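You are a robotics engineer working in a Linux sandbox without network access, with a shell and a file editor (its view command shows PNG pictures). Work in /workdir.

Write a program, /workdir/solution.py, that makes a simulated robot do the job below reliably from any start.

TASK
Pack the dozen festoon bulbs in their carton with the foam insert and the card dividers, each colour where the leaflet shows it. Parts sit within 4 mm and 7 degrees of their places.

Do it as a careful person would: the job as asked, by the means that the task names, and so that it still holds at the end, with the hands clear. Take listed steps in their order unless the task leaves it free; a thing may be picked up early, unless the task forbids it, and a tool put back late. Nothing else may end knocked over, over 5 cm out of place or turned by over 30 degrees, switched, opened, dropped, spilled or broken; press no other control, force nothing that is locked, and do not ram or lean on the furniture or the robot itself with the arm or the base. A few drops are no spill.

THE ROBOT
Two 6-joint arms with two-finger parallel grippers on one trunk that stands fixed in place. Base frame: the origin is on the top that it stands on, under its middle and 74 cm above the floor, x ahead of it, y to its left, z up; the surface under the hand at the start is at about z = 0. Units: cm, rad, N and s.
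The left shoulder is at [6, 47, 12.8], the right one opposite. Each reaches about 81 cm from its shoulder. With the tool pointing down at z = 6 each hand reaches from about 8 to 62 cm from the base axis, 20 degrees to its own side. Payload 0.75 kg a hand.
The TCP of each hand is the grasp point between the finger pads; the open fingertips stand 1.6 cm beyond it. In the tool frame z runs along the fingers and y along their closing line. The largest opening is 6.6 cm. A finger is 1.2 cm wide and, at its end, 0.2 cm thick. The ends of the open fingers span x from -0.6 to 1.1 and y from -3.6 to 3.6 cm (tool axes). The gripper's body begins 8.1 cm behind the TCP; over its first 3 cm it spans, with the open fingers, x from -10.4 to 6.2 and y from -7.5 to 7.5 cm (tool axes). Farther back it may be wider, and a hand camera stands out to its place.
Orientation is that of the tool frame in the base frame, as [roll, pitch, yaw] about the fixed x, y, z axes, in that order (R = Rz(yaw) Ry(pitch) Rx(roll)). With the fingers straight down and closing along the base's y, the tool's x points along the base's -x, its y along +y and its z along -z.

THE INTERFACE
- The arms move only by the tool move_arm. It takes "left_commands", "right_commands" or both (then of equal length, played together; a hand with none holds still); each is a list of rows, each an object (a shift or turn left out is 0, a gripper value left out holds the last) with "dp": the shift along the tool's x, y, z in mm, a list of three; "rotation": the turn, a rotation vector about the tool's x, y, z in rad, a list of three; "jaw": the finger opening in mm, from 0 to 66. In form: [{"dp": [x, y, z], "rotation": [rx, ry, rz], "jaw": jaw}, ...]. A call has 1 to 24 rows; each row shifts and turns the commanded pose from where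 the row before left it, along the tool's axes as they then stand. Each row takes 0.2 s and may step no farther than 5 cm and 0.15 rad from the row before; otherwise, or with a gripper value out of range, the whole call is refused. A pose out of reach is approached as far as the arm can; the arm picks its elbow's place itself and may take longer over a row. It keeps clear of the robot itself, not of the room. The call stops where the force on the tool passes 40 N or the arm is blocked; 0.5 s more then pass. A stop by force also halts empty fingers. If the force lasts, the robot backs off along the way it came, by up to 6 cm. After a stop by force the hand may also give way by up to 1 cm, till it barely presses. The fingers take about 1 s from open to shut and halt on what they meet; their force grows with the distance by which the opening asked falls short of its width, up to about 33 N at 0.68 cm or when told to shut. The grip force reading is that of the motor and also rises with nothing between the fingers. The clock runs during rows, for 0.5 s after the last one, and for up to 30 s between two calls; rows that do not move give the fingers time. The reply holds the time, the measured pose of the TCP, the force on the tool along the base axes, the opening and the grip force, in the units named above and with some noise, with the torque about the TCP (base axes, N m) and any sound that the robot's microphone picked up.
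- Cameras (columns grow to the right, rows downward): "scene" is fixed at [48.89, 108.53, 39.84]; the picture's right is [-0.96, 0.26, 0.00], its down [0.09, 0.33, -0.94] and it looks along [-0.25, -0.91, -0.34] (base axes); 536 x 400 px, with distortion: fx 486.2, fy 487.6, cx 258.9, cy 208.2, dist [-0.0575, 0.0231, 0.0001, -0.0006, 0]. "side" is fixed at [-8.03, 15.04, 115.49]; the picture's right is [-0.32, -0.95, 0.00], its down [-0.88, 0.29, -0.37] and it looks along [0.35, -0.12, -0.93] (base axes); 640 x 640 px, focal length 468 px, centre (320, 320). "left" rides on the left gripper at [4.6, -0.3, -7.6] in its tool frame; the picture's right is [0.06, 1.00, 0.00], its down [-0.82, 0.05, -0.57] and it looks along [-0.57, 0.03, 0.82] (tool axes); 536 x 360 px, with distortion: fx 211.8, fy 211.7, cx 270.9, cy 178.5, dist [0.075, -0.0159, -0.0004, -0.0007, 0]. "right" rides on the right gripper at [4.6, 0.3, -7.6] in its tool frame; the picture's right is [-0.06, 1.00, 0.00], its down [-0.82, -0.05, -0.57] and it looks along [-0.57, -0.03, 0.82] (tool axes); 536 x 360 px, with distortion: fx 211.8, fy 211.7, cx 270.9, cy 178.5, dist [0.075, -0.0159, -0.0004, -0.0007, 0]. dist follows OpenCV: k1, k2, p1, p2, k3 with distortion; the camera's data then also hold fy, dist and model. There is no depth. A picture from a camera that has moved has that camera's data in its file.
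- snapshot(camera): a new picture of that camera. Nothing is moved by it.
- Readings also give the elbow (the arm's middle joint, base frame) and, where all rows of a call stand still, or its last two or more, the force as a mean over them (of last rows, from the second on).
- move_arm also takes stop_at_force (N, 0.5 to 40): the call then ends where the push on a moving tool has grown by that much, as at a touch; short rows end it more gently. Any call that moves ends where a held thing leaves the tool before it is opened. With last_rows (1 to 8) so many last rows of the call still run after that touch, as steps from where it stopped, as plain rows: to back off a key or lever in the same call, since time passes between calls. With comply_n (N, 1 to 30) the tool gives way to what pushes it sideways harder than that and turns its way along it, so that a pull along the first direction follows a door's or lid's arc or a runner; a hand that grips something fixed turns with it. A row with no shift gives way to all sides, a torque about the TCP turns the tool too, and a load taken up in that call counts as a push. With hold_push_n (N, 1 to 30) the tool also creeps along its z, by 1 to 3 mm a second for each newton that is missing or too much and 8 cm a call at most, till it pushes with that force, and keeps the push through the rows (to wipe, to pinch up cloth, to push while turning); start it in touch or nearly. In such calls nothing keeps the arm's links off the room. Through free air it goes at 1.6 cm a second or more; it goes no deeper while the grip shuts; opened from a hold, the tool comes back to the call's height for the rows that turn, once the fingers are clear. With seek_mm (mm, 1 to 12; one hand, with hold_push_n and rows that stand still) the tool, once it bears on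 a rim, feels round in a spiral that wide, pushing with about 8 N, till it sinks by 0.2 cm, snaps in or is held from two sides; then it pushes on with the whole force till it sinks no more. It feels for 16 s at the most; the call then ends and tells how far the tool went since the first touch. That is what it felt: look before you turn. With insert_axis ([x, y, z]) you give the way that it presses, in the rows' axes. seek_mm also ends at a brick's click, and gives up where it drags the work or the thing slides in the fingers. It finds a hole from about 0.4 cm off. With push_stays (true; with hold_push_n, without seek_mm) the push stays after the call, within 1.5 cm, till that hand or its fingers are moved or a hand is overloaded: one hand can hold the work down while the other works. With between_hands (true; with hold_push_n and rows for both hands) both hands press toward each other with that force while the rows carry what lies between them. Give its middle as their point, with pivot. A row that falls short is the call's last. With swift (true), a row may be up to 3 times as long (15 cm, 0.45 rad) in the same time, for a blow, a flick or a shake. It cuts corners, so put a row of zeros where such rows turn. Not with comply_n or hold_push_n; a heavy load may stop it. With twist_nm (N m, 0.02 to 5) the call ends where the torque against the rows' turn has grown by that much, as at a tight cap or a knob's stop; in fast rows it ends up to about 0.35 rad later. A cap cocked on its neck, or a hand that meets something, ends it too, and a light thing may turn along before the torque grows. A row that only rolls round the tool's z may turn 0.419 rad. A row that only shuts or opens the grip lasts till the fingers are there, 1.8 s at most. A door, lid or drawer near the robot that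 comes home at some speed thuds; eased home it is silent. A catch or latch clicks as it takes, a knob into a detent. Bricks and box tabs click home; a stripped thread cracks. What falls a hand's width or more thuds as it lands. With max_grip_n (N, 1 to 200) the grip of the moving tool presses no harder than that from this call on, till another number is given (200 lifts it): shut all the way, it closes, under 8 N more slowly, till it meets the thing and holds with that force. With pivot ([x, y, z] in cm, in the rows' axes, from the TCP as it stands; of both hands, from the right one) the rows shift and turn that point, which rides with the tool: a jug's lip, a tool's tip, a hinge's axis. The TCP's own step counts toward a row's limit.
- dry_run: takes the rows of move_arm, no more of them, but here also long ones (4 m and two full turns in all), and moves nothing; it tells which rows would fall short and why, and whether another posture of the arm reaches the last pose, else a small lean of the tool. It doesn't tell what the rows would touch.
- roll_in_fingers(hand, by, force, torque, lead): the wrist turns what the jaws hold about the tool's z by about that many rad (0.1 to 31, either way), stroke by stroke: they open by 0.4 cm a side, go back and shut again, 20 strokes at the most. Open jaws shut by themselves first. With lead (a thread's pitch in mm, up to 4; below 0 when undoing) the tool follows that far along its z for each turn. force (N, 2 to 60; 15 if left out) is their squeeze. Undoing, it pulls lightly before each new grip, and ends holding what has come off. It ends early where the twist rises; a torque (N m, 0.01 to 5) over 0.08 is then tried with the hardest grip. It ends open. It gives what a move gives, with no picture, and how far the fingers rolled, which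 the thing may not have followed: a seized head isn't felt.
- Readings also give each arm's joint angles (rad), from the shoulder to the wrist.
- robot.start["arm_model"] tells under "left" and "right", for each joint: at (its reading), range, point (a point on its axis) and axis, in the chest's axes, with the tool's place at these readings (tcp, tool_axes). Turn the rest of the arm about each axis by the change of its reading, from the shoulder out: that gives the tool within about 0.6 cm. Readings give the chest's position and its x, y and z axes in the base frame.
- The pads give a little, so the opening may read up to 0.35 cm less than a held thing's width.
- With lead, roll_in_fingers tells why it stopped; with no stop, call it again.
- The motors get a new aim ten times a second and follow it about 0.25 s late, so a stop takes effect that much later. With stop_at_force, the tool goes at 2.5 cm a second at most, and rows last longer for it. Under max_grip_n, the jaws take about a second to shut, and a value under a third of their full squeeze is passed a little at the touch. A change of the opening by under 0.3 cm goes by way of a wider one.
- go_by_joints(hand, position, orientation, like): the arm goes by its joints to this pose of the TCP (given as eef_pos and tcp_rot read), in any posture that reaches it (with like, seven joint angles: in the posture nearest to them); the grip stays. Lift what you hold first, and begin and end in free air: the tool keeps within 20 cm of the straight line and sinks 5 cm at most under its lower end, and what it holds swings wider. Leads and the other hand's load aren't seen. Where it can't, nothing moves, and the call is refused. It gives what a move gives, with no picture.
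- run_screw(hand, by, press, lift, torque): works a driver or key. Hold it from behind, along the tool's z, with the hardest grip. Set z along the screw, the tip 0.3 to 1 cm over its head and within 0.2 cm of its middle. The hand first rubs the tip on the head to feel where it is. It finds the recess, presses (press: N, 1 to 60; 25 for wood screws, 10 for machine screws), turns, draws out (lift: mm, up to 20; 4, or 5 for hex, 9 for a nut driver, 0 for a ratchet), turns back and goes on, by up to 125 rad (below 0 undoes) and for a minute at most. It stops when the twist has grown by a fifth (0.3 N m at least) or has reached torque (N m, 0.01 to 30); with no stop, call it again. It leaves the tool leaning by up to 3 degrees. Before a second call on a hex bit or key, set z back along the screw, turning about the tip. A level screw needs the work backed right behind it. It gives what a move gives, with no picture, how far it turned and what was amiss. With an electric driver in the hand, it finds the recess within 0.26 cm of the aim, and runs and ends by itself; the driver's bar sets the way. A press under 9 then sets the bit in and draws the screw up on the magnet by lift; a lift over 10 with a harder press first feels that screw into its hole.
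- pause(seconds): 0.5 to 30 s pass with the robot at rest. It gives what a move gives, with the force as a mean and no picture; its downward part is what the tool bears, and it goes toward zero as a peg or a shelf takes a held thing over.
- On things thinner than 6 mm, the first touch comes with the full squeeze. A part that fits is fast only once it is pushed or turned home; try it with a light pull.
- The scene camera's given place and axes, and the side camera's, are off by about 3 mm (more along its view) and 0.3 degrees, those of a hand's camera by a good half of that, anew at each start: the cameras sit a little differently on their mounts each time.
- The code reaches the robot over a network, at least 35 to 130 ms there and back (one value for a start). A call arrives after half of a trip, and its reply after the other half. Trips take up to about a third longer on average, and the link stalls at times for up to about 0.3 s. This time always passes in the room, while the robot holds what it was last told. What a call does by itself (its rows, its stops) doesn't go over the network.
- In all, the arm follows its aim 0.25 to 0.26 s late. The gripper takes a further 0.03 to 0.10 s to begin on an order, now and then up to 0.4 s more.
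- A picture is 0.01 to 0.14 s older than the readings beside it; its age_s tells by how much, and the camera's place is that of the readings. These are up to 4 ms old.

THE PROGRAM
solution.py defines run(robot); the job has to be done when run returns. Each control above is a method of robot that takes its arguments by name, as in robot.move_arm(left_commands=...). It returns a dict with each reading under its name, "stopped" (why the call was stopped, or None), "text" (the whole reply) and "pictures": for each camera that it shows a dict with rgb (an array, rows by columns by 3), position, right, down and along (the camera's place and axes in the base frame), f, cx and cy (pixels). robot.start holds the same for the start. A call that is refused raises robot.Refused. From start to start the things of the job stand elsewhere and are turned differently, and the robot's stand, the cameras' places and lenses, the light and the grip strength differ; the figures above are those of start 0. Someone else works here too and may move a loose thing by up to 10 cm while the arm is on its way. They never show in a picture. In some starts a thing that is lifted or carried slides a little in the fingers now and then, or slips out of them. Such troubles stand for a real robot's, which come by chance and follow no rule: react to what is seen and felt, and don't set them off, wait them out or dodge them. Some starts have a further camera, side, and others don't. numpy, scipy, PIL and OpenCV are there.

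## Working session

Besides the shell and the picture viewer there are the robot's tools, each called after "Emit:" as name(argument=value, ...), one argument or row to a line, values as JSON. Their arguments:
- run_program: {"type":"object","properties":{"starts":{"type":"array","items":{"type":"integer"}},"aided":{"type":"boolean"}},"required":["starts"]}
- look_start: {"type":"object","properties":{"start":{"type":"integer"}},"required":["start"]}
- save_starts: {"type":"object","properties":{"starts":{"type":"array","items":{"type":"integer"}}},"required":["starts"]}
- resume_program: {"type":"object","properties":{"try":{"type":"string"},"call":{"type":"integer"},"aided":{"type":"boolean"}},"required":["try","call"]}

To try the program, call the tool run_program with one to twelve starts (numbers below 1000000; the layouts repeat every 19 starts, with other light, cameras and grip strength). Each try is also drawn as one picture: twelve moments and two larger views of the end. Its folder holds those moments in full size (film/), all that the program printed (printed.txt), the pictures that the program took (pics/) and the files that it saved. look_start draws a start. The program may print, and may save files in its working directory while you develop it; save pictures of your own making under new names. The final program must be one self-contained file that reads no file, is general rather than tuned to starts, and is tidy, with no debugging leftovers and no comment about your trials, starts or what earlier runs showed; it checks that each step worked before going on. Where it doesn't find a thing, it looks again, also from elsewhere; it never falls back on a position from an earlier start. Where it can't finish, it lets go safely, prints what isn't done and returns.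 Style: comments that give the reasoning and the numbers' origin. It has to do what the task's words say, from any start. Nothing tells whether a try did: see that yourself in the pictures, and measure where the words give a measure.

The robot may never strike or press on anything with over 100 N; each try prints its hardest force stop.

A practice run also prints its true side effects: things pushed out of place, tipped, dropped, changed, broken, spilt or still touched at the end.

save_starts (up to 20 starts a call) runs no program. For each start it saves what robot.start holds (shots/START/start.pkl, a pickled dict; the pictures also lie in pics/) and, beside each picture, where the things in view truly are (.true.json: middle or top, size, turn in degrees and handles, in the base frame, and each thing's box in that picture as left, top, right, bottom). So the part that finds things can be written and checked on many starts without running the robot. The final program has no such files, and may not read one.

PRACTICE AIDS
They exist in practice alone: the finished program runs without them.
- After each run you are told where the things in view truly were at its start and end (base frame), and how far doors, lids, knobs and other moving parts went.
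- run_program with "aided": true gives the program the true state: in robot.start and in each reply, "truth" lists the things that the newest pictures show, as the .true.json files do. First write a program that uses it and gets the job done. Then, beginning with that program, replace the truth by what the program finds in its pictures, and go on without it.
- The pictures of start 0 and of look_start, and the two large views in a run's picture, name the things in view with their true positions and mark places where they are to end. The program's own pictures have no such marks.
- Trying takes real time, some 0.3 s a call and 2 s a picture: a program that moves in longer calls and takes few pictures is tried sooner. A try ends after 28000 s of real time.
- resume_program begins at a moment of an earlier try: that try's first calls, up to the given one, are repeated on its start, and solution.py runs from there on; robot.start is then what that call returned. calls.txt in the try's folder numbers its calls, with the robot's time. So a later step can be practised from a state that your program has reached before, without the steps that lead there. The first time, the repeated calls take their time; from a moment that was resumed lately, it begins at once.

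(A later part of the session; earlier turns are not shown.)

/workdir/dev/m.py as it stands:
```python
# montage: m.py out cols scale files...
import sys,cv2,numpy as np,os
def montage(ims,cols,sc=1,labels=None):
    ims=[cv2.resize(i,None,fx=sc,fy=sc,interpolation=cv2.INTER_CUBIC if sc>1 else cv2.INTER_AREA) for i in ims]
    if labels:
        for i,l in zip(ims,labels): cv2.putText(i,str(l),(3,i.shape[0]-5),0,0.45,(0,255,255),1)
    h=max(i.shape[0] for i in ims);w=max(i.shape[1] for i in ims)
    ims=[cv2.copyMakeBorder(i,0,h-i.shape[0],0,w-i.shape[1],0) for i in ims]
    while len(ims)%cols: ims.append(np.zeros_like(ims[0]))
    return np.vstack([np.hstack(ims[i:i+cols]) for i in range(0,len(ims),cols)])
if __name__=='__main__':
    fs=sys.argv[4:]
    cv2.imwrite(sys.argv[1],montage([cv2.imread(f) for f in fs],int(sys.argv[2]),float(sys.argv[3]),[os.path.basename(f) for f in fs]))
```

Emit:
run_program(
  starts=[100,101,102,103,104,105,106,107,108,109,110,111],
)

```text
start 100: the program ran to its end; ended at 1325 s after 845 calls; force stops 0; side effects: none; picture: runs/024_start100/film.png
truly, at the start (base frame, cm): foam insert middle [35.9, 47.0, 1.3], turned -98.0 degrees; long divider middle [36.0, 19.6, 3.5], turned 0.0 degrees; long divider middle [36.0, 16.0, 3.5], turned 0.0 degrees; short divider middle [36.0, 30.4, 3.0], turned 0.0 degrees; short divider middle [36.0, 26.8, 3.0], turned 0.0 degrees; short divider middle [36.0, 23.2, 3.0], turned 0.0 degrees; red festoon bulb middle [55.9, -50.0, 3.9], turned 112.0 degrees; yellow festoon bulb middle [34.1, -32.0, 4.3], turned -81.0 degrees; green festoon bulb middle [17.3, -14.8, 3.9], turned -50.0 degrees; blue festoon bulb middle [38.6, -45.9, 3.9], turned 54.0 degrees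; green festoon bulb middle [20.5, -5.2, 3.9], turned -2.0 degrees; blue festoon bulb middle [7.8, -17.8, 3.9], turned 112.0 degrees; red festoon bulb middle [21.6, -46.5, 1.9], turned 125.0 degrees; yellow festoon bulb middle [8.1, -26.8, 3.9], turned 129.0 degrees; yellow festoon bulb middle [34.1, -24.8, 4.3], turned 106.0 degrees; red festoon bulb middle [28.2, -51.0, 3.9], turned 32.0 degrees
truly, at the end (base frame, cm): foam insert middle [35.8, -2.2, 1.7], turned 90.0 degrees; long divider middle [32.8, -2.1, 4.6], turned -90.0 degrees; long divider middle [38.9, -2.1, 4.6], turned -90.0 degrees; short divider middle [35.9, 4.0, 5.1], turned 0.0 degrees; short divider middle [35.9, -2.1, 5.1], turned 0.0 degrees; short divider middle [35.9, -8.2, 5.1], turned 0.0 degrees; red festoon bulb middle [41.9, 6.9, 4.3], turned 161.0 degrees; yellow festoon bulb middle [41.9, 0.7, 4.3], turned -64.0 degrees; green festoon bulb middle [29.7, -11.4, 4.3], turned 12.0 degrees; blue festoon bulb middle [41.8, -11.3, 4.3], turned 10.0 degrees; green festoon bulb middle [35.7, 6.8, 4.3], turned -30.0 degrees; blue festoon bulb middle [35.7, 0.7, 4.3], turned 84.0 degrees; red festoon bulb middle [29.6, 0.9, 4.3], turned 52.0 degrees; yellow festoon bulb middle [29.6, 6.9, 4.3], turned -33.0 degrees; yellow festoon bulb middle [35.7, -11.4, 4.3], turned 23.0 degrees; red festoon bulb middle [35.7, -5.3, 4.3], turned 87.0 degrees
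Trying again: the yellow bulb did not enter its hole.
Trying again: the right arm was stopped: stopped in row 7 (right hand): the held thing left the tool; the commanded pose is now the measured one.
Trying again: there is no room to grip the red bulb.
The carton is packed.

start 101: the program ran to its end; ended at 1212 s after 748 calls; force stops 0; side effects: none; picture: runs/024_start101/film.png
truly, at the start (base frame, cm): foam insert middle [32.2, 53.3, 1.3], turned 105.0 degrees; long divider middle [36.0, 24.6, 3.5], turned 0.0 degrees; long divider middle [36.0, 21.0, 3.5], turned 0.0 degrees; short divider middle [36.0, 35.4, 3.0], turned 0.0 degrees; short divider middle [36.0, 31.8, 3.0], turned 0.0 degrees; short divider middle [36.0, 28.2, 3.0], turned 0.0 degrees; red festoon bulb middle [29.1, -44.4, 3.9], turned 110.0 degrees; yellow festoon bulb middle [8.0, -10.2, 3.9], turned 77.0 degrees; green festoon bulb middle [7.4, -24.4, 3.9], turned 2.0 degrees; blue festoon bulb middle [47.7, -34.2, 4.3], turned -129.0 degrees; green festoon bulb middle [16.7, -10.2, 3.9], turned 87.0 degrees; blue festoon bulb middle [60.8, -18.6, 3.9], turned 171.0 degrees; red festoon bulb middle [18.0, -2.8, 3.9], turned -48.0 degrees; yellow festoon bulb middle [18.8, -34.1, 3.9], turned 97.0 degrees; yellow festoon bulb middle [49.3, -42.0, 3.9], turned -4.0 degrees; red festoon bulb middle [37.9, -46.9, 3.9], turned 168.0 degrees
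truly, at the end (base frame, cm): foam insert middle [35.8, 2.8, 1.7], turned -90.0 degrees; long divider middle [32.8, 2.8, 4.6], turned -90.0 degrees; long divider middle [38.9, 2.9, 4.6], turned -90.0 degrees; short divider middle [35.9, 9.0, 5.1], turned 1.0 degrees; short divider middle [35.9, 2.9, 5.1], turned 1.0 degrees; short divider middle [35.9, -3.2, 5.1], turned 1.0 degrees; red festoon bulb middle [29.7, 5.8, 4.3], turned -151.0 degrees; yellow festoon bulb middle [35.8, -6.4, 4.3], turned -57.0 degrees; green festoon bulb middle [29.7, -6.5, 4.3], turned -11.0 degrees; blue festoon bulb middle [41.8, -6.4, 4.3], turned 169.0 degrees; green festoon bulb middle [35.7, 11.9, 4.3], turned 42.0 degrees; blue festoon bulb middle [29.6, -0.4, 4.3], turned -78.0 degrees; red festoon bulb middle [41.9, 11.9, 4.3], turned -93.0 degrees; yellow festoon bulb middle [29.6, 11.8, 4.3], turned -56.0 degrees; yellow festoon bulb middle [42.0, 5.9, 4.3], turned 34.0 degrees; red festoon bulb middle [35.7, -0.4, 4.3], turned -146.0 degrees
Trying again: the red bulb is not where it was.
The carton is packed.

start 102: the program ran to its end; ended at 1111 s after 741 calls; force stops 0; side effects: none; picture: runs/024_start102/film.png
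truly, at the start (base frame, cm): foam insert middle [36.7, 49.2, 1.3], turned 129.0 degrees; long divider middle [36.0, 19.6, 3.5], turned 0.0 degrees; long divider middle [36.0, 16.0, 3.5], turned 0.0 degrees; short divider middle [36.0, 30.4, 3.0], turned 0.0 degrees; short divider middle [36.0, 26.8, 3.0], turned 0.0 degrees; short divider middle [36.0, 23.2, 3.0], turned 0.0 degrees; red festoon bulb middle [10.3, -22.4, 3.9], turned 141.0 degrees; yellow festoon bulb middle [64.2, -27.1, 3.9], turned 33.0 degrees; green festoon bulb middle [40.9, -39.2, 4.3], turned -176.0 degrees; blue festoon bulb middle [52.9, -40.7, 3.9], turned -61.0 degrees; green festoon bulb middle [36.7, -19.8, 3.9], turned 70.0 degrees; blue festoon bulb middle [47.7, -32.0, 4.3], turned -35.0 degrees; red festoon bulb middle [27.3, -32.0, 4.3], turned 12.0 degrees; yellow festoon bulb middle [19.7, -46.0, 3.9], turned 71.0 degrees; yellow festoon bulb middle [21.5, 1.3, 3.9], turned 100.0 degrees; red festoon bulb middle [40.3, -49.1, 3.9], turned 26.0 degrees
truly, at the end (base frame, cm): foam insert middle [36.0, -2.1, 1.7], turned -90.0 degrees; long divider middle [33.0, -2.0, 4.6], turned -90.0 degrees; long divider middle [39.1, -2.0, 4.6], turned -90.0 degrees; short divider middle [36.0, 4.1, 5.1], turned 0.0 degrees; short divider middle [36.0, -2.0, 5.1], turned 0.0 degrees; short divider middle [36.0, -8.2, 5.1], turned 0.0 degrees; red festoon bulb middle [30.0, 0.8, 4.3], turned -101.0 degrees; yellow festoon bulb middle [42.0, 1.0, 4.3], turned 57.0 degrees; green festoon bulb middle [42.2, -5.2, 4.3], turned -146.0 degrees; blue festoon bulb middle [42.1, -11.2, 4.3], turned -113.0 degrees; green festoon bulb middle [36.0, 7.0, 4.3], turned 75.0 degrees; blue festoon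 bulb middle [36.1, 1.0, 4.3], turned -11.0 degrees; red festoon bulb middle [36.1, -5.2, 4.3], turned 22.0 degrees; yellow festoon bulb middle [29.9, 7.0, 4.3], turned -10.0 degrees; yellow festoon bulb middle [36.0, -11.2, 4.3], turned -2.0 degrees; red festoon bulb middle [42.0, 7.0, 4.3], turned 77.0 degrees
Trying again: there is no room to grip the blue bulb.
The carton is packed.

start 103: the program ran to its end; ended at 849 s after 491 calls; force stops 0; side effects: none; picture: runs/024_start103/film.png
truly, at the start (base frame, cm): foam insert middle [35.9, 42.3, 1.3], turned 46.0 degrees; long divider middle [36.0, 14.6, 3.5], turned 0.0 degrees; long divider middle [36.0, 11.0, 3.5], turned 0.0 degrees; short divider middle [36.0, 25.4, 3.0], turned 0.0 degrees; short divider middle [36.0, 21.8, 3.0], turned 0.0 degrees; short divider middle [36.0, 18.2, 3.0], turned 0.0 degrees; red festoon bulb middle [57.2, -31.8, 3.9], turned -86.0 degrees; yellow festoon bulb middle [45.5, -52.0, 3.9], turned -172.0 degrees; green festoon bulb middle [56.1, -40.0, 3.9], turned -146.0 degrees; blue festoon bulb middle [38.8, -51.8, 3.9], turned -89.0 degrees; green festoon bulb middle [21.6, -52.4, 3.9], turned 82.0 degrees; blue festoon bulb middle [33.2, -24.4, 3.9], turned 129.0 degrees; red festoon bulb middle [15.9, -18.0, 3.9], turned 17.0 degrees; yellow festoon bulb middle [34.1, -37.0, 4.3], turned 59.0 degrees; yellow festoon bulb middle [18.2, 5.1, 3.9], turned 60.0 degrees; red festoon bulb middle [25.1, -23.5, 3.9], turned -100.0 degrees
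truly, at the end (base frame, cm): foam insert middle [36.2, -6.9, 1.7], turned -90.0 degrees; long divider middle [32.9, -6.8, 4.6], turned -90.0 degrees; long divider middle [37.9, -13.8, 7.7], turned -102.0 degrees; short divider middle [36.0, 25.4, 3.0], turned 0.0 degrees; short divider middle [36.4, -6.6, 8.4], turned 2.0 degrees; short divider middle [35.8, -20.9, 7.6], turned 74.0 degrees; red festoon bulb middle [57.2, -31.8, 3.9], turned -86.0 degrees; yellow festoon bulb middle [45.5, -52.0, 3.9], turned -172.0 degrees; green festoon bulb middle [56.1, -40.0, 3.9], turned -146.0 degrees; blue festoon bulb middle [38.8, -51.8, 3.9], turned -89.0 degrees; green festoon bulb middle [21.6, -52.4, 3.9], turned 82.0 degrees; blue festoon bulb middle [40.3, -23.6, 1.9], turned 104.0 degrees; red festoon bulb middle [15.9, -18.0, 3.9], turned 17.0 degrees; yellow festoon bulb middle [34.1, -37.0, 4.3], turned 59.0 degrees; yellow festoon bulb middle [18.2, 5.1, 3.9], turned 60.0 degrees; red festoon bulb middle [25.1, -23.5, 3.9], turned -100.0 degrees
Trying again: the short divider did not enter its slot.
Trying again: the short divider did not enter its slot.
Trying again: the short divider is not home.
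Trying again: the short divider did not enter its slot.
Trying again: the short divider was not found.
Trying again: the short divider was not found.
Trying again: the short divider was not found.
Trying again: the short divider was not found.
Trying again: the short divider was not found.
Trying again: the short divider was not found.
Trying again: the short divider was not found.
Trying again: the short divider was not found.
Trying again: the short divider was not found.
Trying again: the short divider was not found.
Not packed: a short divider, a short divider, a red bulb, a yellow bulb, a green bulb, a blue bulb, a green bulb, a blue bulb, a red bulb, a yellow bulb, a yellow bulb, a red bulb, a blue bulb, a green bulb.

start 104: the program ran to its end; ended at 1155 s after 731 calls; force stops 0; side effects: none; picture: runs/024_start104/film.png
truly, at the start (base frame, cm): foam insert middle [34.7, 50.1, 1.3], turned -139.0 degrees; long divider middle [36.0, 19.6, 3.5], turned 0.0 degrees; long divider middle [36.0, 16.0, 3.5], turned 0.0 degrees; short divider middle [36.0, 30.4, 3.0], turned 0.0 degrees; short divider middle [36.0, 26.8, 3.0], turned 0.0 degrees; short divider middle [36.0, 23.2, 3.0], turned 0.0 degrees; red festoon bulb middle [27.3, -39.2, 4.3], turned 90.0 degrees; yellow festoon bulb middle [34.1, -39.2, 4.3], turned 137.0 degrees; green festoon bulb middle [20.0, -44.9, 3.9], turned 120.0 degrees; blue festoon bulb middle [18.8, -34.5, 3.9], turned 139.0 degrees; green festoon bulb middle [40.9, -32.0, 4.3], turned -82.0 degrees; blue festoon bulb middle [59.9, -27.9, 3.9], turned 36.0 degrees; red festoon bulb middle [9.8, -10.6, 3.9], turned -26.0 degrees; yellow festoon bulb middle [33.4, -48.5, 3.9], turned 174.0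 degrees; yellow festoon bulb middle [15.0, -2.6, 3.9], turned 19.0 degrees; red festoon bulb middle [49.3, -19.7, 3.9], turned -67.0 degrees
truly, at the end (base frame, cm): foam insert middle [35.8, -2.2, 1.7], turned 90.0 degrees; long divider middle [32.8, -2.0, 4.6], turned -90.0 degrees; long divider middle [38.9, -2.1, 4.6], turned -90.0 degrees; short divider middle [35.8, 4.1, 5.1], turned -1.0 degrees; short divider middle [35.8, -2.0, 5.1], turned 0.0 degrees; short divider middle [35.8, -8.1, 5.1], turned 0.0 degrees; red festoon bulb middle [29.8, 0.9, 4.3], turned -154.0 degrees; yellow festoon bulb middle [35.7, -11.3, 4.3], turned 79.0 degrees; green festoon bulb middle [35.8, 7.1, 4.3], turned 11.0 degrees; blue festoon bulb middle [29.8, -5.3, 4.3], turned 78.0 degrees; green festoon bulb middle [42.0, -5.3, 4.3], turned -57.0 degrees; blue festoon bulb middle [35.8, 0.8, 4.3], turned 14.0 degrees; red festoon bulb middle [42.0, 7.0, 4.3], turned -56.0 degrees; yellow festoon bulb middle [29.8, 6.9, 4.3], turned -58.0 degrees; yellow festoon bulb middle [42.0, 0.9, 4.3], turned -10.0 degrees; red festoon bulb middle [35.8, -5.2, 4.3], turned -57.0 degrees
The carton is packed.

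start 105: the program ran to its end; ended at 1347 s after 806 calls; force stops 0; side effects: none; picture: runs/024_start105/film.png
truly, at the start (base frame, cm): foam insert middle [32.7, 49.6, 1.3], turned 147.0 degrees; long divider middle [36.0, 19.6, 3.5], turned 0.0 degrees; long divider middle [36.0, 16.0, 3.5], turned 0.0 degrees; short divider middle [36.0, 30.4, 3.0], turned 0.0 degrees; short divider middle [36.0, 26.8, 3.0], turned 0.0 degrees; short divider middle [36.0, 23.2, 3.0], turned 0.0 degrees; red festoon bulb middle [21.6, -14.4, 3.9], turned 123.0 degrees; yellow festoon bulb middle [62.2, -32.7, 3.9], turned 167.0 degrees; green festoon bulb middle [42.3, -51.9, 3.9], turned -6.0 degrees; blue festoon bulb middle [26.8, -48.6, 3.9], turned -72.0 degrees; green festoon bulb middle [8.7, -26.1, 3.9], turned -92.0 degrees; blue festoon bulb middle [50.7, -50.1, 3.9], turned -158.0 degrees; red festoon bulb middle [10.0, -14.9, 3.9], turned 100.0 degrees; yellow festoon bulb middle [34.1, -32.0, 4.3], turned 59.0 degrees; yellow festoon bulb middle [20.0, -47.3, 3.9], turned 177.0 degrees; red festoon bulb middle [35.4, -49.0, 3.9], turned -170.0 degrees
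truly, at the end (base frame, cm): foam insert middle [35.8, -2.2, 1.7], turned -90.0 degrees; long divider middle [32.9, -2.0, 4.6], turned -90.0 degrees; long divider middle [39.0, -2.2, 4.6], turned -90.0 degrees; short divider middle [35.9, 4.0, 5.1], turned -1.0 degrees; short divider middle [35.9, -2.1, 5.1], turned -1.0 degrees; short divider middle [35.9, -8.2, 5.1], turned -1.0 degrees; red festoon bulb middle [41.8, 6.9, 4.3], turned 101.0 degrees; yellow festoon bulb middle [35.8, -11.5, 4.3], turned 104.0 degrees; green festoon bulb middle [29.6, -11.5, 4.3], turned -118.0 degrees; blue festoon bulb middle [29.7, -5.3, 4.3], turned 99.0 degrees; green festoon bulb middle [41.9, -5.2, 4.3], turned -57.0 degrees; blue festoon bulb middle [35.7, 0.8, 4.3], turned -102.0 degrees; red festoon bulb middle [35.8, -5.3, 4.3], turned 59.0 degrees; yellow festoon bulb middle [42.0, 0.8, 4.3], turned 77.0 degrees; yellow festoon bulb middle [29.8, 7.0, 4.3], turned 154.0 degrees; red festoon bulb middle [29.8, 0.9, 4.3], turned -34.0 degrees
Trying again: the green bulb is not where it was.
Trying again: the green bulb is not where it was.
The carton is packed.

start 106: the program ran to its end; ended at 1148 s after 711 calls; force stops 0; side effects: none; picture: runs/024_start106/film.png
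truly, at the start (base frame, cm): foam insert middle [32.3, 51.5, 1.3], turned 18.0 degrees; long divider middle [31.0, 24.6, 3.5], turned 0.0 degrees; long divider middle [31.0, 21.0, 3.5], turned 0.0 degrees; short divider middle [31.0, 35.4, 3.0], turned 0.0 degrees; short divider middle [31.0, 31.8, 3.0], turned 0.0 degrees; short divider middle [31.0, 28.2, 3.0], turned 0.0 degrees; red festoon bulb middle [22.3, -34.2, 4.3], turned 90.0 degrees; yellow festoon bulb middle [29.1, -34.2, 4.3], turned 137.0 degrees; green festoon bulb middle [15.7, -27.8, 3.9], turned 34.0 degrees; blue festoon bulb middle [35.8, -48.3, 3.9], turned 137.0 degrees; green festoon bulb middle [5.4, -23.0, 3.9], turned -176.0 degrees; blue festoon bulb middle [60.2, -35.8, 3.9], turned 178.0 degrees; red festoon bulb middle [27.1, -45.7, 3.9], turned -35.0 degrees; yellow festoon bulb middle [14.3, -14.0, 3.9], turned -8.0 degrees; yellow festoon bulb middle [60.7, -20.0, 3.9], turned -95.0 degrees; red festoon bulb middle [15.1, 5.3, 3.9], turned 13.0 degrees
truly, at the end (base frame, cm): foam insert middle [30.8, 2.8, 1.7], turned -90.0 degrees; long divider middle [27.8, 2.9, 4.6], turned -90.0 degrees; long divider middle [33.9, 2.9, 4.6], turned -90.0 degrees; short divider middle [30.8, 9.0, 5.1], turned 1.0 degrees; short divider middle [30.9, 2.9, 5.1], turned 0.0 degrees; short divider middle [30.9, -3.2, 5.1], turned 0.0 degrees; red festoon bulb middle [24.8, 5.7, 4.3], turned 98.0 degrees; yellow festoon bulb middle [24.7, 11.8, 4.3], turned 93.0 degrees; green festoon bulb middle [30.9, 11.9, 4.3], turned -134.0 degrees; blue festoon bulb middle [36.9, -6.4, 4.3], turned 94.0 degrees; green festoon bulb middle [24.8, -6.3, 4.3], turned 169.0 degrees; blue festoon bulb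 middle [30.9, 5.9, 4.3], turned -147.0 degrees; red festoon bulb middle [30.9, -0.3, 4.3], turned -26.0 degrees; yellow festoon bulb middle [30.8, -6.3, 4.3], turned -159.0 degrees; yellow festoon bulb middle [36.9, 5.7, 4.3], turned -79.0 degrees; red festoon bulb middle [36.9, 11.9, 4.3], turned -23.0 degrees
The carton is packed.

start 107: the program ran to its end; ended at 1088 s after 695 calls; force stops 0; side effects: none; picture: runs/024_start107/film.png
truly, at the start (base frame, cm): foam insert middle [30.2, 51.7, 1.3], turned 99.0 degrees; long divider middle [36.0, 24.6, 3.5], turned 0.0 degrees; long divider middle [36.0, 21.0, 3.5], turned 0.0 degrees; short divider middle [36.0, 35.4, 3.0], turned 0.0 degrees; short divider middle [36.0, 31.8, 3.0], turned 0.0 degrees; short divider middle [36.0, 28.2, 3.0], turned 0.0 degrees; red festoon bulb middle [37.0, -42.8, 3.9], turned 12.0 degrees; yellow festoon bulb middle [34.1, -34.2, 4.3], turned 137.0 degrees; green festoon bulb middle [44.8, -45.7, 3.9], turned 114.0 degrees; blue festoon bulb middle [58.9, -41.3, 3.9], turned -91.0 degrees; green festoon bulb middle [19.3, -26.6, 3.9], turned 148.0 degrees; blue festoon bulb middle [66.1, -23.3, 3.9], turned 103.0 degrees; red festoon bulb middle [27.3, -27.0, 4.3], turned 12.0 degrees; yellow festoon bulb middle [34.1, -27.0, 4.3], turned 59.0 degrees; yellow festoon bulb middle [27.4, -44.5, 3.9], turned -62.0 degrees; red festoon bulb middle [19.8, -2.3, 3.9], turned 100.0 degrees
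truly, at the end (base frame, cm): foam insert middle [35.8, 2.9, 1.7], turned -90.0 degrees; long divider middle [32.8, 3.0, 4.6], turned -90.0 degrees; long divider middle [38.9, 3.0, 4.6], turned -90.0 degrees; short divider middle [35.9, 9.1, 5.1], turned 0.0 degrees; short divider middle [35.8, 3.0, 5.1], turned 0.0 degrees; short divider middle [35.8, -3.1, 5.1], turned 0.0 degrees; red festoon bulb middle [35.9, -0.1, 4.3], turned 51.0 degrees; yellow festoon bulb middle [41.9, 6.0, 4.3], turned 148.0 degrees; green festoon bulb middle [35.8, 12.0, 4.3], turned 158.0 degrees; blue festoon bulb middle [41.9, -6.3, 4.3], turned -145.0 degrees; green festoon bulb middle [29.6, -6.3, 4.3], turned 100.0 degrees; blue festoon bulb middle [35.9, 5.9, 4.3], turned 124.0 degrees; red festoon bulb middle [29.8, 6.0, 4.3], turned 55.0 degrees; yellow festoon bulb middle [35.9, -6.3, 4.3], turned -10.0 degrees; yellow festoon bulb middle [29.8, 12.2, 4.3], turned -33.0 degrees; red festoon bulb middle [42.0, 12.0, 4.3], turned 86.0 degrees
The carton is packed.

start 108: the program ran to its end; ended at 1195 s after 761 calls; force stops 0; side effects: none; picture: runs/024_start108/film.png
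truly, at the start (base frame, cm): foam insert middle [42.7, 47.8, 1.3], turned 103.0 degrees; long divider middle [36.0, 19.6, 3.5], turned 0.0 degrees; long divider middle [36.0, 16.0, 3.5], turned 0.0 degrees; short divider middle [36.0, 30.4, 3.0], turned 0.0 degrees; short divider middle [36.0, 26.8, 3.0], turned 0.0 degrees; short divider middle [36.0, 23.2, 3.0], turned 0.0 degrees; red festoon bulb middle [61.6, -40.9, 3.9], turned -135.0 degrees; yellow festoon bulb middle [44.9, -45.1, 3.9], turned -27.0 degrees; green festoon bulb middle [13.1, -19.7, 3.9], turned -39.0 degrees; blue festoon bulb middle [36.3, -51.1, 3.9], turned 87.0 degrees; green festoon bulb middle [27.1, -51.9, 3.9], turned 3.0 degrees; blue festoon bulb middle [53.2, -35.6, 3.9], turned 88.0 degrees; red festoon bulb middle [36.2, -20.0, 3.9], turned 142.0 degrees; yellow festoon bulb middle [34.1, -32.0, 4.3], turned 59.0 degrees; yellow festoon bulb middle [59.7, -31.1, 3.9], turned 81.0 degrees; red festoon bulb middle [7.9, -32.2, 1.9], turned 31.0 degrees
truly, at the end (base frame, cm): foam insert middle [35.9, -2.2, 1.7], turned -90.0 degrees; long divider middle [32.9, -2.1, 4.6], turned -90.0 degrees; long divider middle [39.0, -2.0, 4.6], turned -90.0 degrees; short divider middle [35.9, 4.1, 5.1], turned 1.0 degrees; short divider middle [35.9, -2.0, 5.1], turned 1.0 degrees; short divider middle [35.9, -8.1, 5.1], turned 1.0 degrees; red festoon bulb middle [42.2, 6.9, 4.3], turned -98.0 degrees; yellow festoon bulb middle [29.8, 7.1, 4.3], turned 101.0 degrees; green festoon bulb middle [29.7, -11.3, 4.3], turned 78.0 degrees; blue festoon bulb middle [29.9, -5.2, 4.3], turned -37.0 degrees; green festoon bulb middle [35.9, 6.9, 4.3], turned 58.0 degrees; blue festoon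 bulb middle [42.0, -11.4, 4.3], turned 32.0 degrees; red festoon bulb middle [35.9, -5.3, 4.3], turned 146.0 degrees; yellow festoon bulb middle [35.9, -11.2, 4.3], turned -11.0 degrees; yellow festoon bulb middle [42.0, 0.8, 4.3], turned 109.0 degrees; red festoon bulb middle [29.9, 0.8, 4.3], turned 123.0 degrees
The carton is packed.

start 109: the program ran to its end; ended at 1279 s after 836 calls; force stops 0; side effects: none; picture: runs/024_start109/film.png
truly, at the start (base frame, cm): foam insert middle [43.8, 52.1, 1.3], turned 32.0 degrees; long divider middle [36.0, 19.6, 3.5], turned 0.0 degrees; long divider middle [36.0, 16.0, 3.5], turned 0.0 degrees; short divider middle [36.0, 30.4, 3.0], turned 0.0 degrees; short divider middle [36.0, 26.8, 3.0], turned 0.0 degrees; short divider middle [36.0, 23.2, 3.0], turned 0.0 degrees; red festoon bulb middle [34.5, -19.2, 3.9], turned -94.0 degrees; yellow festoon bulb middle [41.8, -19.0, 3.9], turned -11.0 degrees; green festoon bulb middle [7.1, -30.9, 3.9], turned 106.0 degrees; blue festoon bulb middle [8.1, -21.3, 3.9], turned 15.0 degrees; green festoon bulb middle [47.7, -50.0, 3.9], turned 132.0 degrees; blue festoon bulb middle [52.2, -30.1, 3.9], turned -153.0 degrees; red festoon bulb middle [17.5, -18.5, 3.9], turned -178.0 degrees; yellow festoon bulb middle [16.3, -6.1, 3.9], turned 137.0 degrees; yellow festoon bulb middle [15.4, -46.5, 4.3], turned 13.0 degrees; red festoon bulb middle [29.9, -48.8, 3.9], turned 23.0 degrees
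truly, at the end (base frame, cm): foam insert middle [35.9, -2.1, 1.7], turned -90.0 degrees; long divider middle [32.8, -2.1, 4.6], turned -90.0 degrees; long divider middle [38.9, -2.1, 4.6], turned -90.0 degrees; short divider middle [35.8, 4.0, 5.1], turned 0.0 degrees; short divider middle [35.8, -2.1, 5.1], turned 0.0 degrees; short divider middle [35.9, -8.2, 5.1], turned 0.0 degrees; red festoon bulb middle [42.0, 7.1, 4.3], turned -95.0 degrees; yellow festoon bulb middle [35.8, -11.2, 4.3], turned -109.0 degrees; green festoon bulb middle [29.8, -11.3, 4.3], turned 122.0 degrees; blue festoon bulb middle [29.8, -5.3, 4.3], turned 6.0 degrees; green festoon bulb middle [42.1, -5.1, 4.3], turned -170.0 degrees; blue festoon bulb middle [35.8, 0.9, 4.3], turned -127.0 degrees; red festoon bulb middle [35.8, -5.2, 4.3], turned 160.0 degrees; yellow festoon bulb middle [42.0, 1.0, 4.3], turned 104.0 degrees; yellow festoon bulb middle [29.8, 6.9, 4.3], turned -34.0 degrees; red festoon bulb middle [29.8, 0.8, 4.3], turned 130.0 degrees
Trying again: the red bulb is not where it was.
The carton is packed.

start 110: the program ran to its end; ended at 1537 s after 913 calls; force stops 0; side effects: none; picture: runs/024_start110/film.png
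truly, at the start (base frame, cm): foam insert middle [31.8, 40.2, 1.3], turned 10.0 degrees; long divider middle [36.0, 14.6, 3.5], turned 0.0 degrees; long divider middle [36.0, 11.0, 3.5], turned 0.0 degrees; short divider middle [36.0, 25.4, 3.0], turned 0.0 degrees; short divider middle [36.0, 21.8, 3.0], turned 0.0 degrees; short divider middle [36.0, 18.2, 3.0], turned 0.0 degrees; red festoon bulb middle [12.8, -38.5, 4.3], turned -87.0 degrees; yellow festoon bulb middle [15.8, -50.6, 4.3], turned 115.0 degrees; green festoon bulb middle [43.8, -52.7, 3.9], turned 19.0 degrees; blue festoon bulb middle [47.7, -44.2, 4.3], turned -129.0 degrees; green festoon bulb middle [25.0, -52.5, 3.9], turned 180.0 degrees; blue festoon bulb middle [51.4, -54.3, 3.9], turned -37.0 degrees; red festoon bulb middle [16.1, -18.7, 3.9], turned 169.0 degrees; yellow festoon bulb middle [65.9, -37.4, 3.9], turned -175.0 degrees; yellow festoon bulb middle [49.9, -21.5, 3.9], turned -118.0 degrees; red festoon bulb middle [16.9, -8.4, 3.9], turned -55.0 degrees
truly, at the end (base frame, cm): foam insert middle [35.8, -7.1, 1.7], turned -90.0 degrees; long divider middle [32.7, -7.2, 4.6], turned -90.0 degrees; long divider middle [38.8, -7.2, 4.6], turned -90.0 degrees; short divider middle [35.8, -1.0, 5.1], turned 0.0 degrees; short divider middle [35.8, -7.2, 5.1], turned 0.0 degrees; short divider middle [35.8, -13.3, 5.1], turned 0.0 degrees; red festoon bulb middle [29.7, -4.2, 4.3], turned 113.0 degrees; yellow festoon bulb middle [29.6, 1.9, 4.3], turned -96.0 degrees; green festoon bulb middle [41.8, -10.0, 4.3], turned 78.0 degrees; blue festoon bulb middle [35.7, -4.1, 4.3], turned -88.0 degrees; green festoon bulb middle [29.6, -16.2, 4.3], turned 80.0 degrees;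 blue festoon bulb middle [41.9, -16.2, 4.3], turned -74.0 degrees; red festoon bulb middle [35.7, -10.2, 4.3], turned 146.0 degrees; yellow festoon bulb middle [41.9, -4.1, 4.3], turned -141.0 degrees; yellow festoon bulb middle [35.7, -16.3, 4.3], turned 105.0 degrees; red festoon bulb middle [41.9, 2.1, 4.3], turned -84.0 degrees
Trying again: the red bulb is not where it was.
The carton is packed.

start 111: the program ran to its end; ended at 1345 s after 797 calls; force stops 0; side effects: none; picture: runs/024_start111/film.png
truly, at the start (base frame, cm): foam insert middle [33.7, 51.0, 1.3], turned 128.0 degrees; long divider middle [36.0, 19.6, 3.5], turned 0.0 degrees; long divider middle [36.0, 16.0, 3.5], turned 0.0 degrees; short divider middle [36.0, 30.4, 3.0], turned 0.0 degrees; short divider middle [36.0, 26.8, 3.0], turned 0.0 degrees; short divider middle [36.0, 23.2, 3.0], turned 0.0 degrees; red festoon bulb middle [32.2, -51.1, 3.9], turned -180.0 degrees; yellow festoon bulb middle [16.8, -11.7, 3.9], turned -97.0 degrees; green festoon bulb middle [60.0, -44.4, 3.9], turned 146.0 degrees; blue festoon bulb middle [22.1, -31.1, 3.9], turned 16.0 degrees; green festoon bulb middle [68.4, -25.3, 3.9], turned 73.0 degrees; blue festoon bulb middle [14.3, -38.9, 4.3], turned 108.0 degrees; red festoon bulb middle [39.1, -51.6, 3.9], turned 63.0 degrees; yellow festoon bulb middle [34.1, -32.0, 4.3], turned 59.0 degrees; yellow festoon bulb middle [29.1, -19.0, 3.9], turned 59.0 degrees; red festoon bulb middle [19.4, -3.6, 3.9], turned -2.0 degrees
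truly, at the end (base frame, cm): foam insert middle [35.8, -2.2, 1.7], turned -90.0 degrees; long divider middle [32.7, -2.2, 4.6], turned -90.0 degrees; long divider middle [38.8, -2.2, 4.6], turned -90.0 degrees; short divider middle [35.8, 3.9, 5.1], turned 0.0 degrees; short divider middle [35.8, -2.2, 5.1], turned 0.0 degrees; short divider middle [35.8, -8.3, 5.1], turned 0.0 degrees; red festoon bulb middle [35.8, -5.2, 4.3], turned -124.0 degrees; yellow festoon bulb middle [41.7, 0.8, 4.3], turned -124.0 degrees; green festoon bulb middle [41.8, -5.3, 4.3], turned -170.0 degrees; blue festoon bulb middle [35.7, 0.8, 4.3], turned 3.0 degrees; green festoon bulb middle [29.4, -11.6, 4.3], turned -1.0 degrees; blue festoon bulb middle [29.7, -5.4, 4.3], turned -173.0 degrees; red festoon bulb middle [29.6, 0.9, 4.3], turned -154.0 degrees; yellow festoon bulb middle [29.7, 6.8, 4.3], turned 168.0 degrees; yellow festoon bulb middle [35.7, -11.5, 4.3], turned -35.0 degrees; red festoon bulb middle [41.8, 6.9, 4.3], turned -32.0 degrees
Trying again: the blue bulb is not where it was.
Trying again: there is no room to grip the blue bulb.
Trying again: there is no room to grip the blue bulb.
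The carton is packed.
```

```bash
cd /workdir; sed -n 140,330p runs/024_start103/calls.txt | cut -c1-110 | grep -v snapshot | awk 'NR%1==0' | head -60; wc -l /tmp/mc1.txt; grep -c None /tmp/mc1.txt
```

```text
142 224.7 s move_arm
143 226.9 s move_arm
144 228.6 s move_arm
145 230.5 s move_arm
148 234.8 s move_arm
149 240.5 s move_arm
150 241.7 s move_arm
152 244.7 s move_arm
153 246.5 s move_arm
155 248.0 s move_arm
157 250.8 s move_arm
159 253.5 s move_arm
160 255.6 s move_arm
161 259.1 s move_arm
164 261.8 s move_arm
165 262.6 s move_arm
166 263.5 s move_arm
167 264.3 s move_arm
168 265.2 s move_arm
169 266.9 s move_arm
172 270.2 s move_arm
173 271.1 s move_arm
174 271.9 s move_arm
175 272.8 s move_arm
176 273.6 s move_arm
177 274.5 s move_arm
178 275.3 s move_arm
179 276.2 s move_arm
180 277.0 s move_arm
181 277.9 s move_arm
182 278.8 s move_arm
185 282.8 s move_arm
186 285.0 s move_arm
187 286.9 s move_arm
188 288.7 s move_arm
191 296.1 s move_arm
192 297.3 s move_arm
193 303.0 s move_arm
194 304.2 s move_arm
196 308.2 s move_arm
197 310.1 s move_arm
199 311.5 s move_arm
201 314.1 s move_arm
203 316.8 s move_arm
204 318.5 s move_arm
205 321.0 s move_arm
208 323.0 s move_arm
209 323.9 s move_arm
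210 324.7 s move_arm
211 325.6 s move_arm
212 326.6 s move_arm
213 328.3 s move_arm
216 330.9 s move_arm
217 331.8 s move_arm
218 332.6 s move_arm
219 333.5 s move_arm
220 334.4 s move_arm
221 335.2 s move_arm
222 336.1 s move_arm
223 336.9 s move_arm
52 /tmp/mc1.txt
1
```

View /workdir/runs/024_start103/film.png

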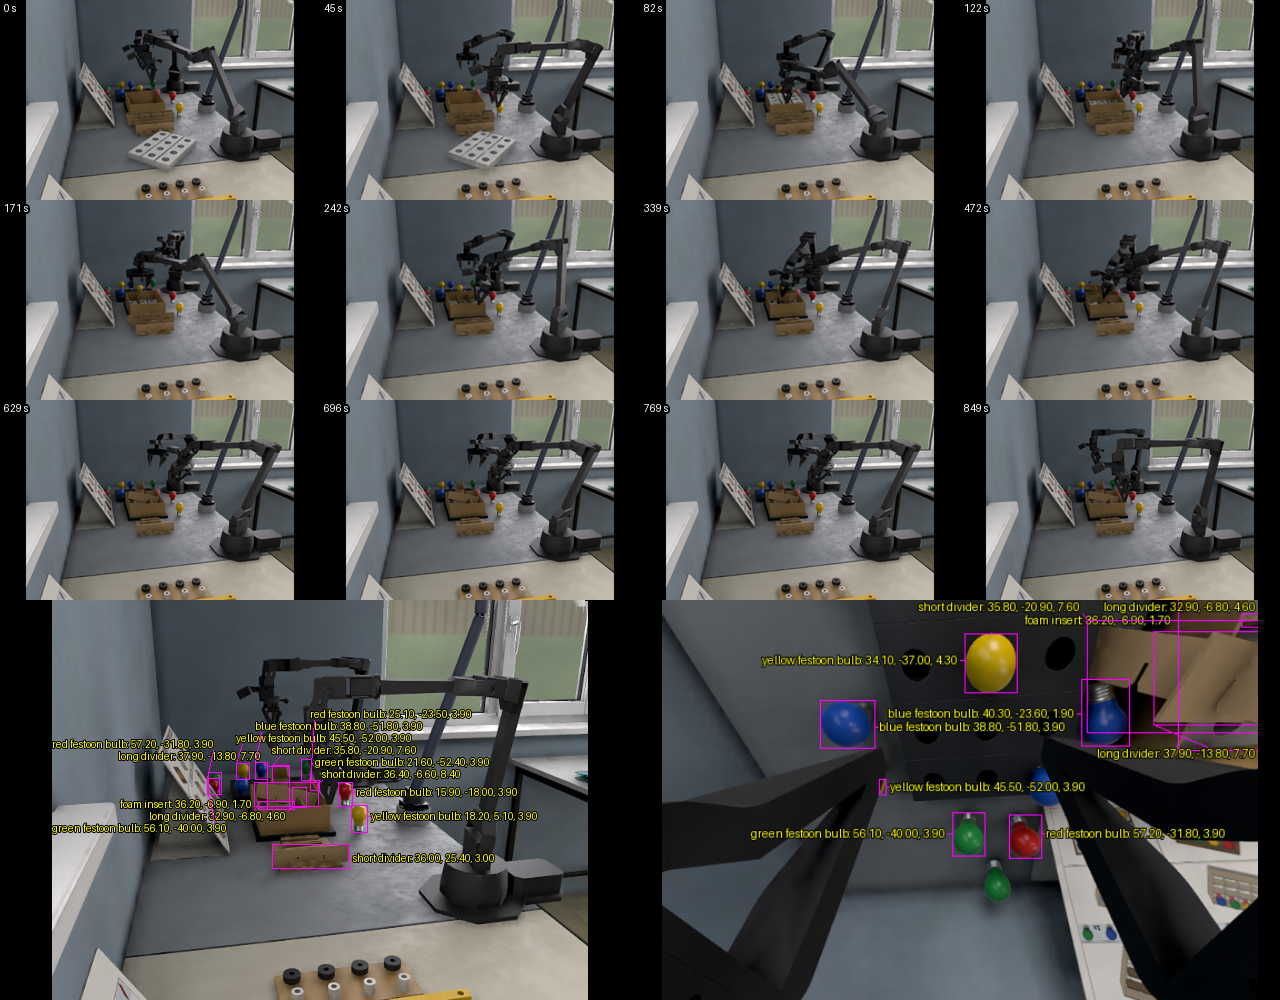

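```bash
cd /workdir; cat > dev/pic2.py <<'E'
# pic2.py RUN FROM TO [cam] -> paths of pictures taken at those calls (final builds: from calls.txt)
import sys,glob,os
d='/workdir/runs/'+sys.argv[1]
calls=[int(l.split()[0]) for l in open(d+'/calls.txt') if 'snapshot' in l]
fs=sorted((f for f in glob.glob(d+'/pics/*.png') if '/000_' not in f),key=lambda f:int(f.split('/')[-1].split('_')[0]))
os.makedirs('/tmp/p',exist_ok=True)
for c,f in zip(calls,fs):
    if int(sys.argv[2])<=c<=int(sys.argv[3]) and (len(sys.argv)<5 or sys.argv[4] in f):
        t=f'/tmp/p/c{c}_'+f.split('_')[-1]
        if os.path.lexists(t): os.remove(t)
        os.symlink(f,t);print(t,end=' ')
E
F=$(python3 dev/pic2.py 024_start103 183 265); echo $F; python3 dev/m.py /tmp/a.png 4 0.8 $F
```

```text
/tmp/p/c183_left.png /tmp/p/c184_right.png /tmp/p/c189_left.png /tmp/p/c190_right.png /tmp/p/c195_right.png /tmp/p/c198_right.png /tmp/p/c200_right.png /tmp/p/c202_right.png /tmp/p/c206_right.png /tmp/p/c207_left.png /tmp/p/c214_right.png /tmp/p/c215_left.png /tmp/p/c229_right.png /tmp/p/c230_left.png /tmp/p/c235_left.png /tmp/p/c236_right.png /tmp/p/c241_left.png /tmp/p/c244_left.png /tmp/p/c246_left.png /tmp/p/c248_left.png /tmp/p/c252_left.png /tmp/p/c253_right.png /tmp/p/c259_left.png /tmp/p/c260_right.png
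```

View /tmp/a.png

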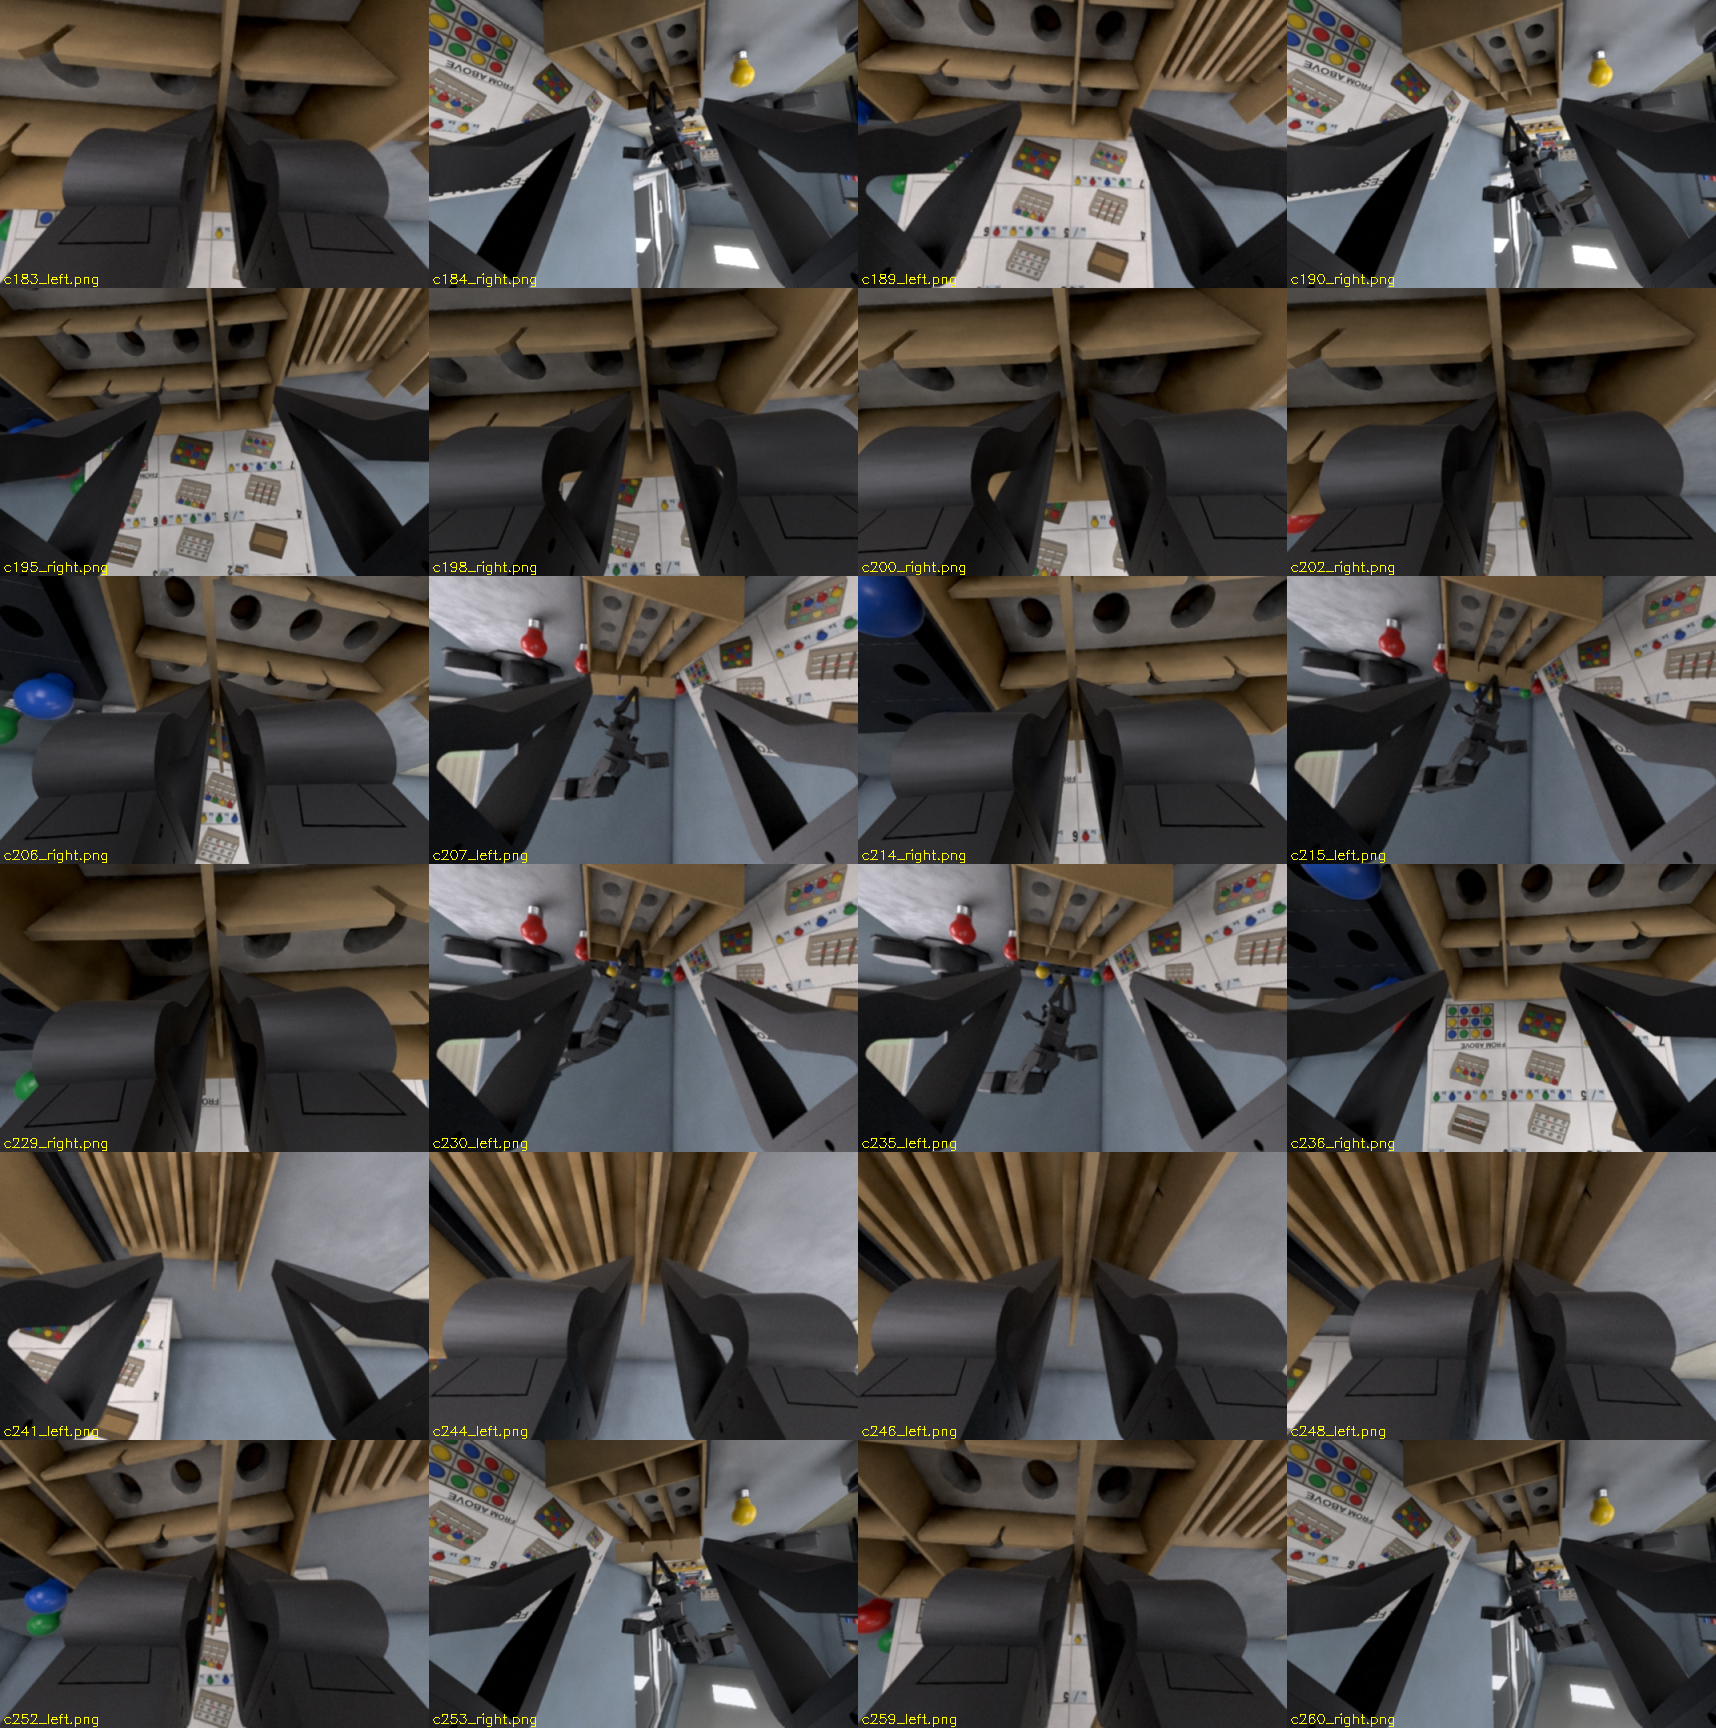

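```bash
cd /workdir; F=$(python3 dev/pic2.py 024_start103 266 375); echo $F | wc -w; python3 dev/m.py /tmp/a.png 4 0.9 $F
```

```text
27
```

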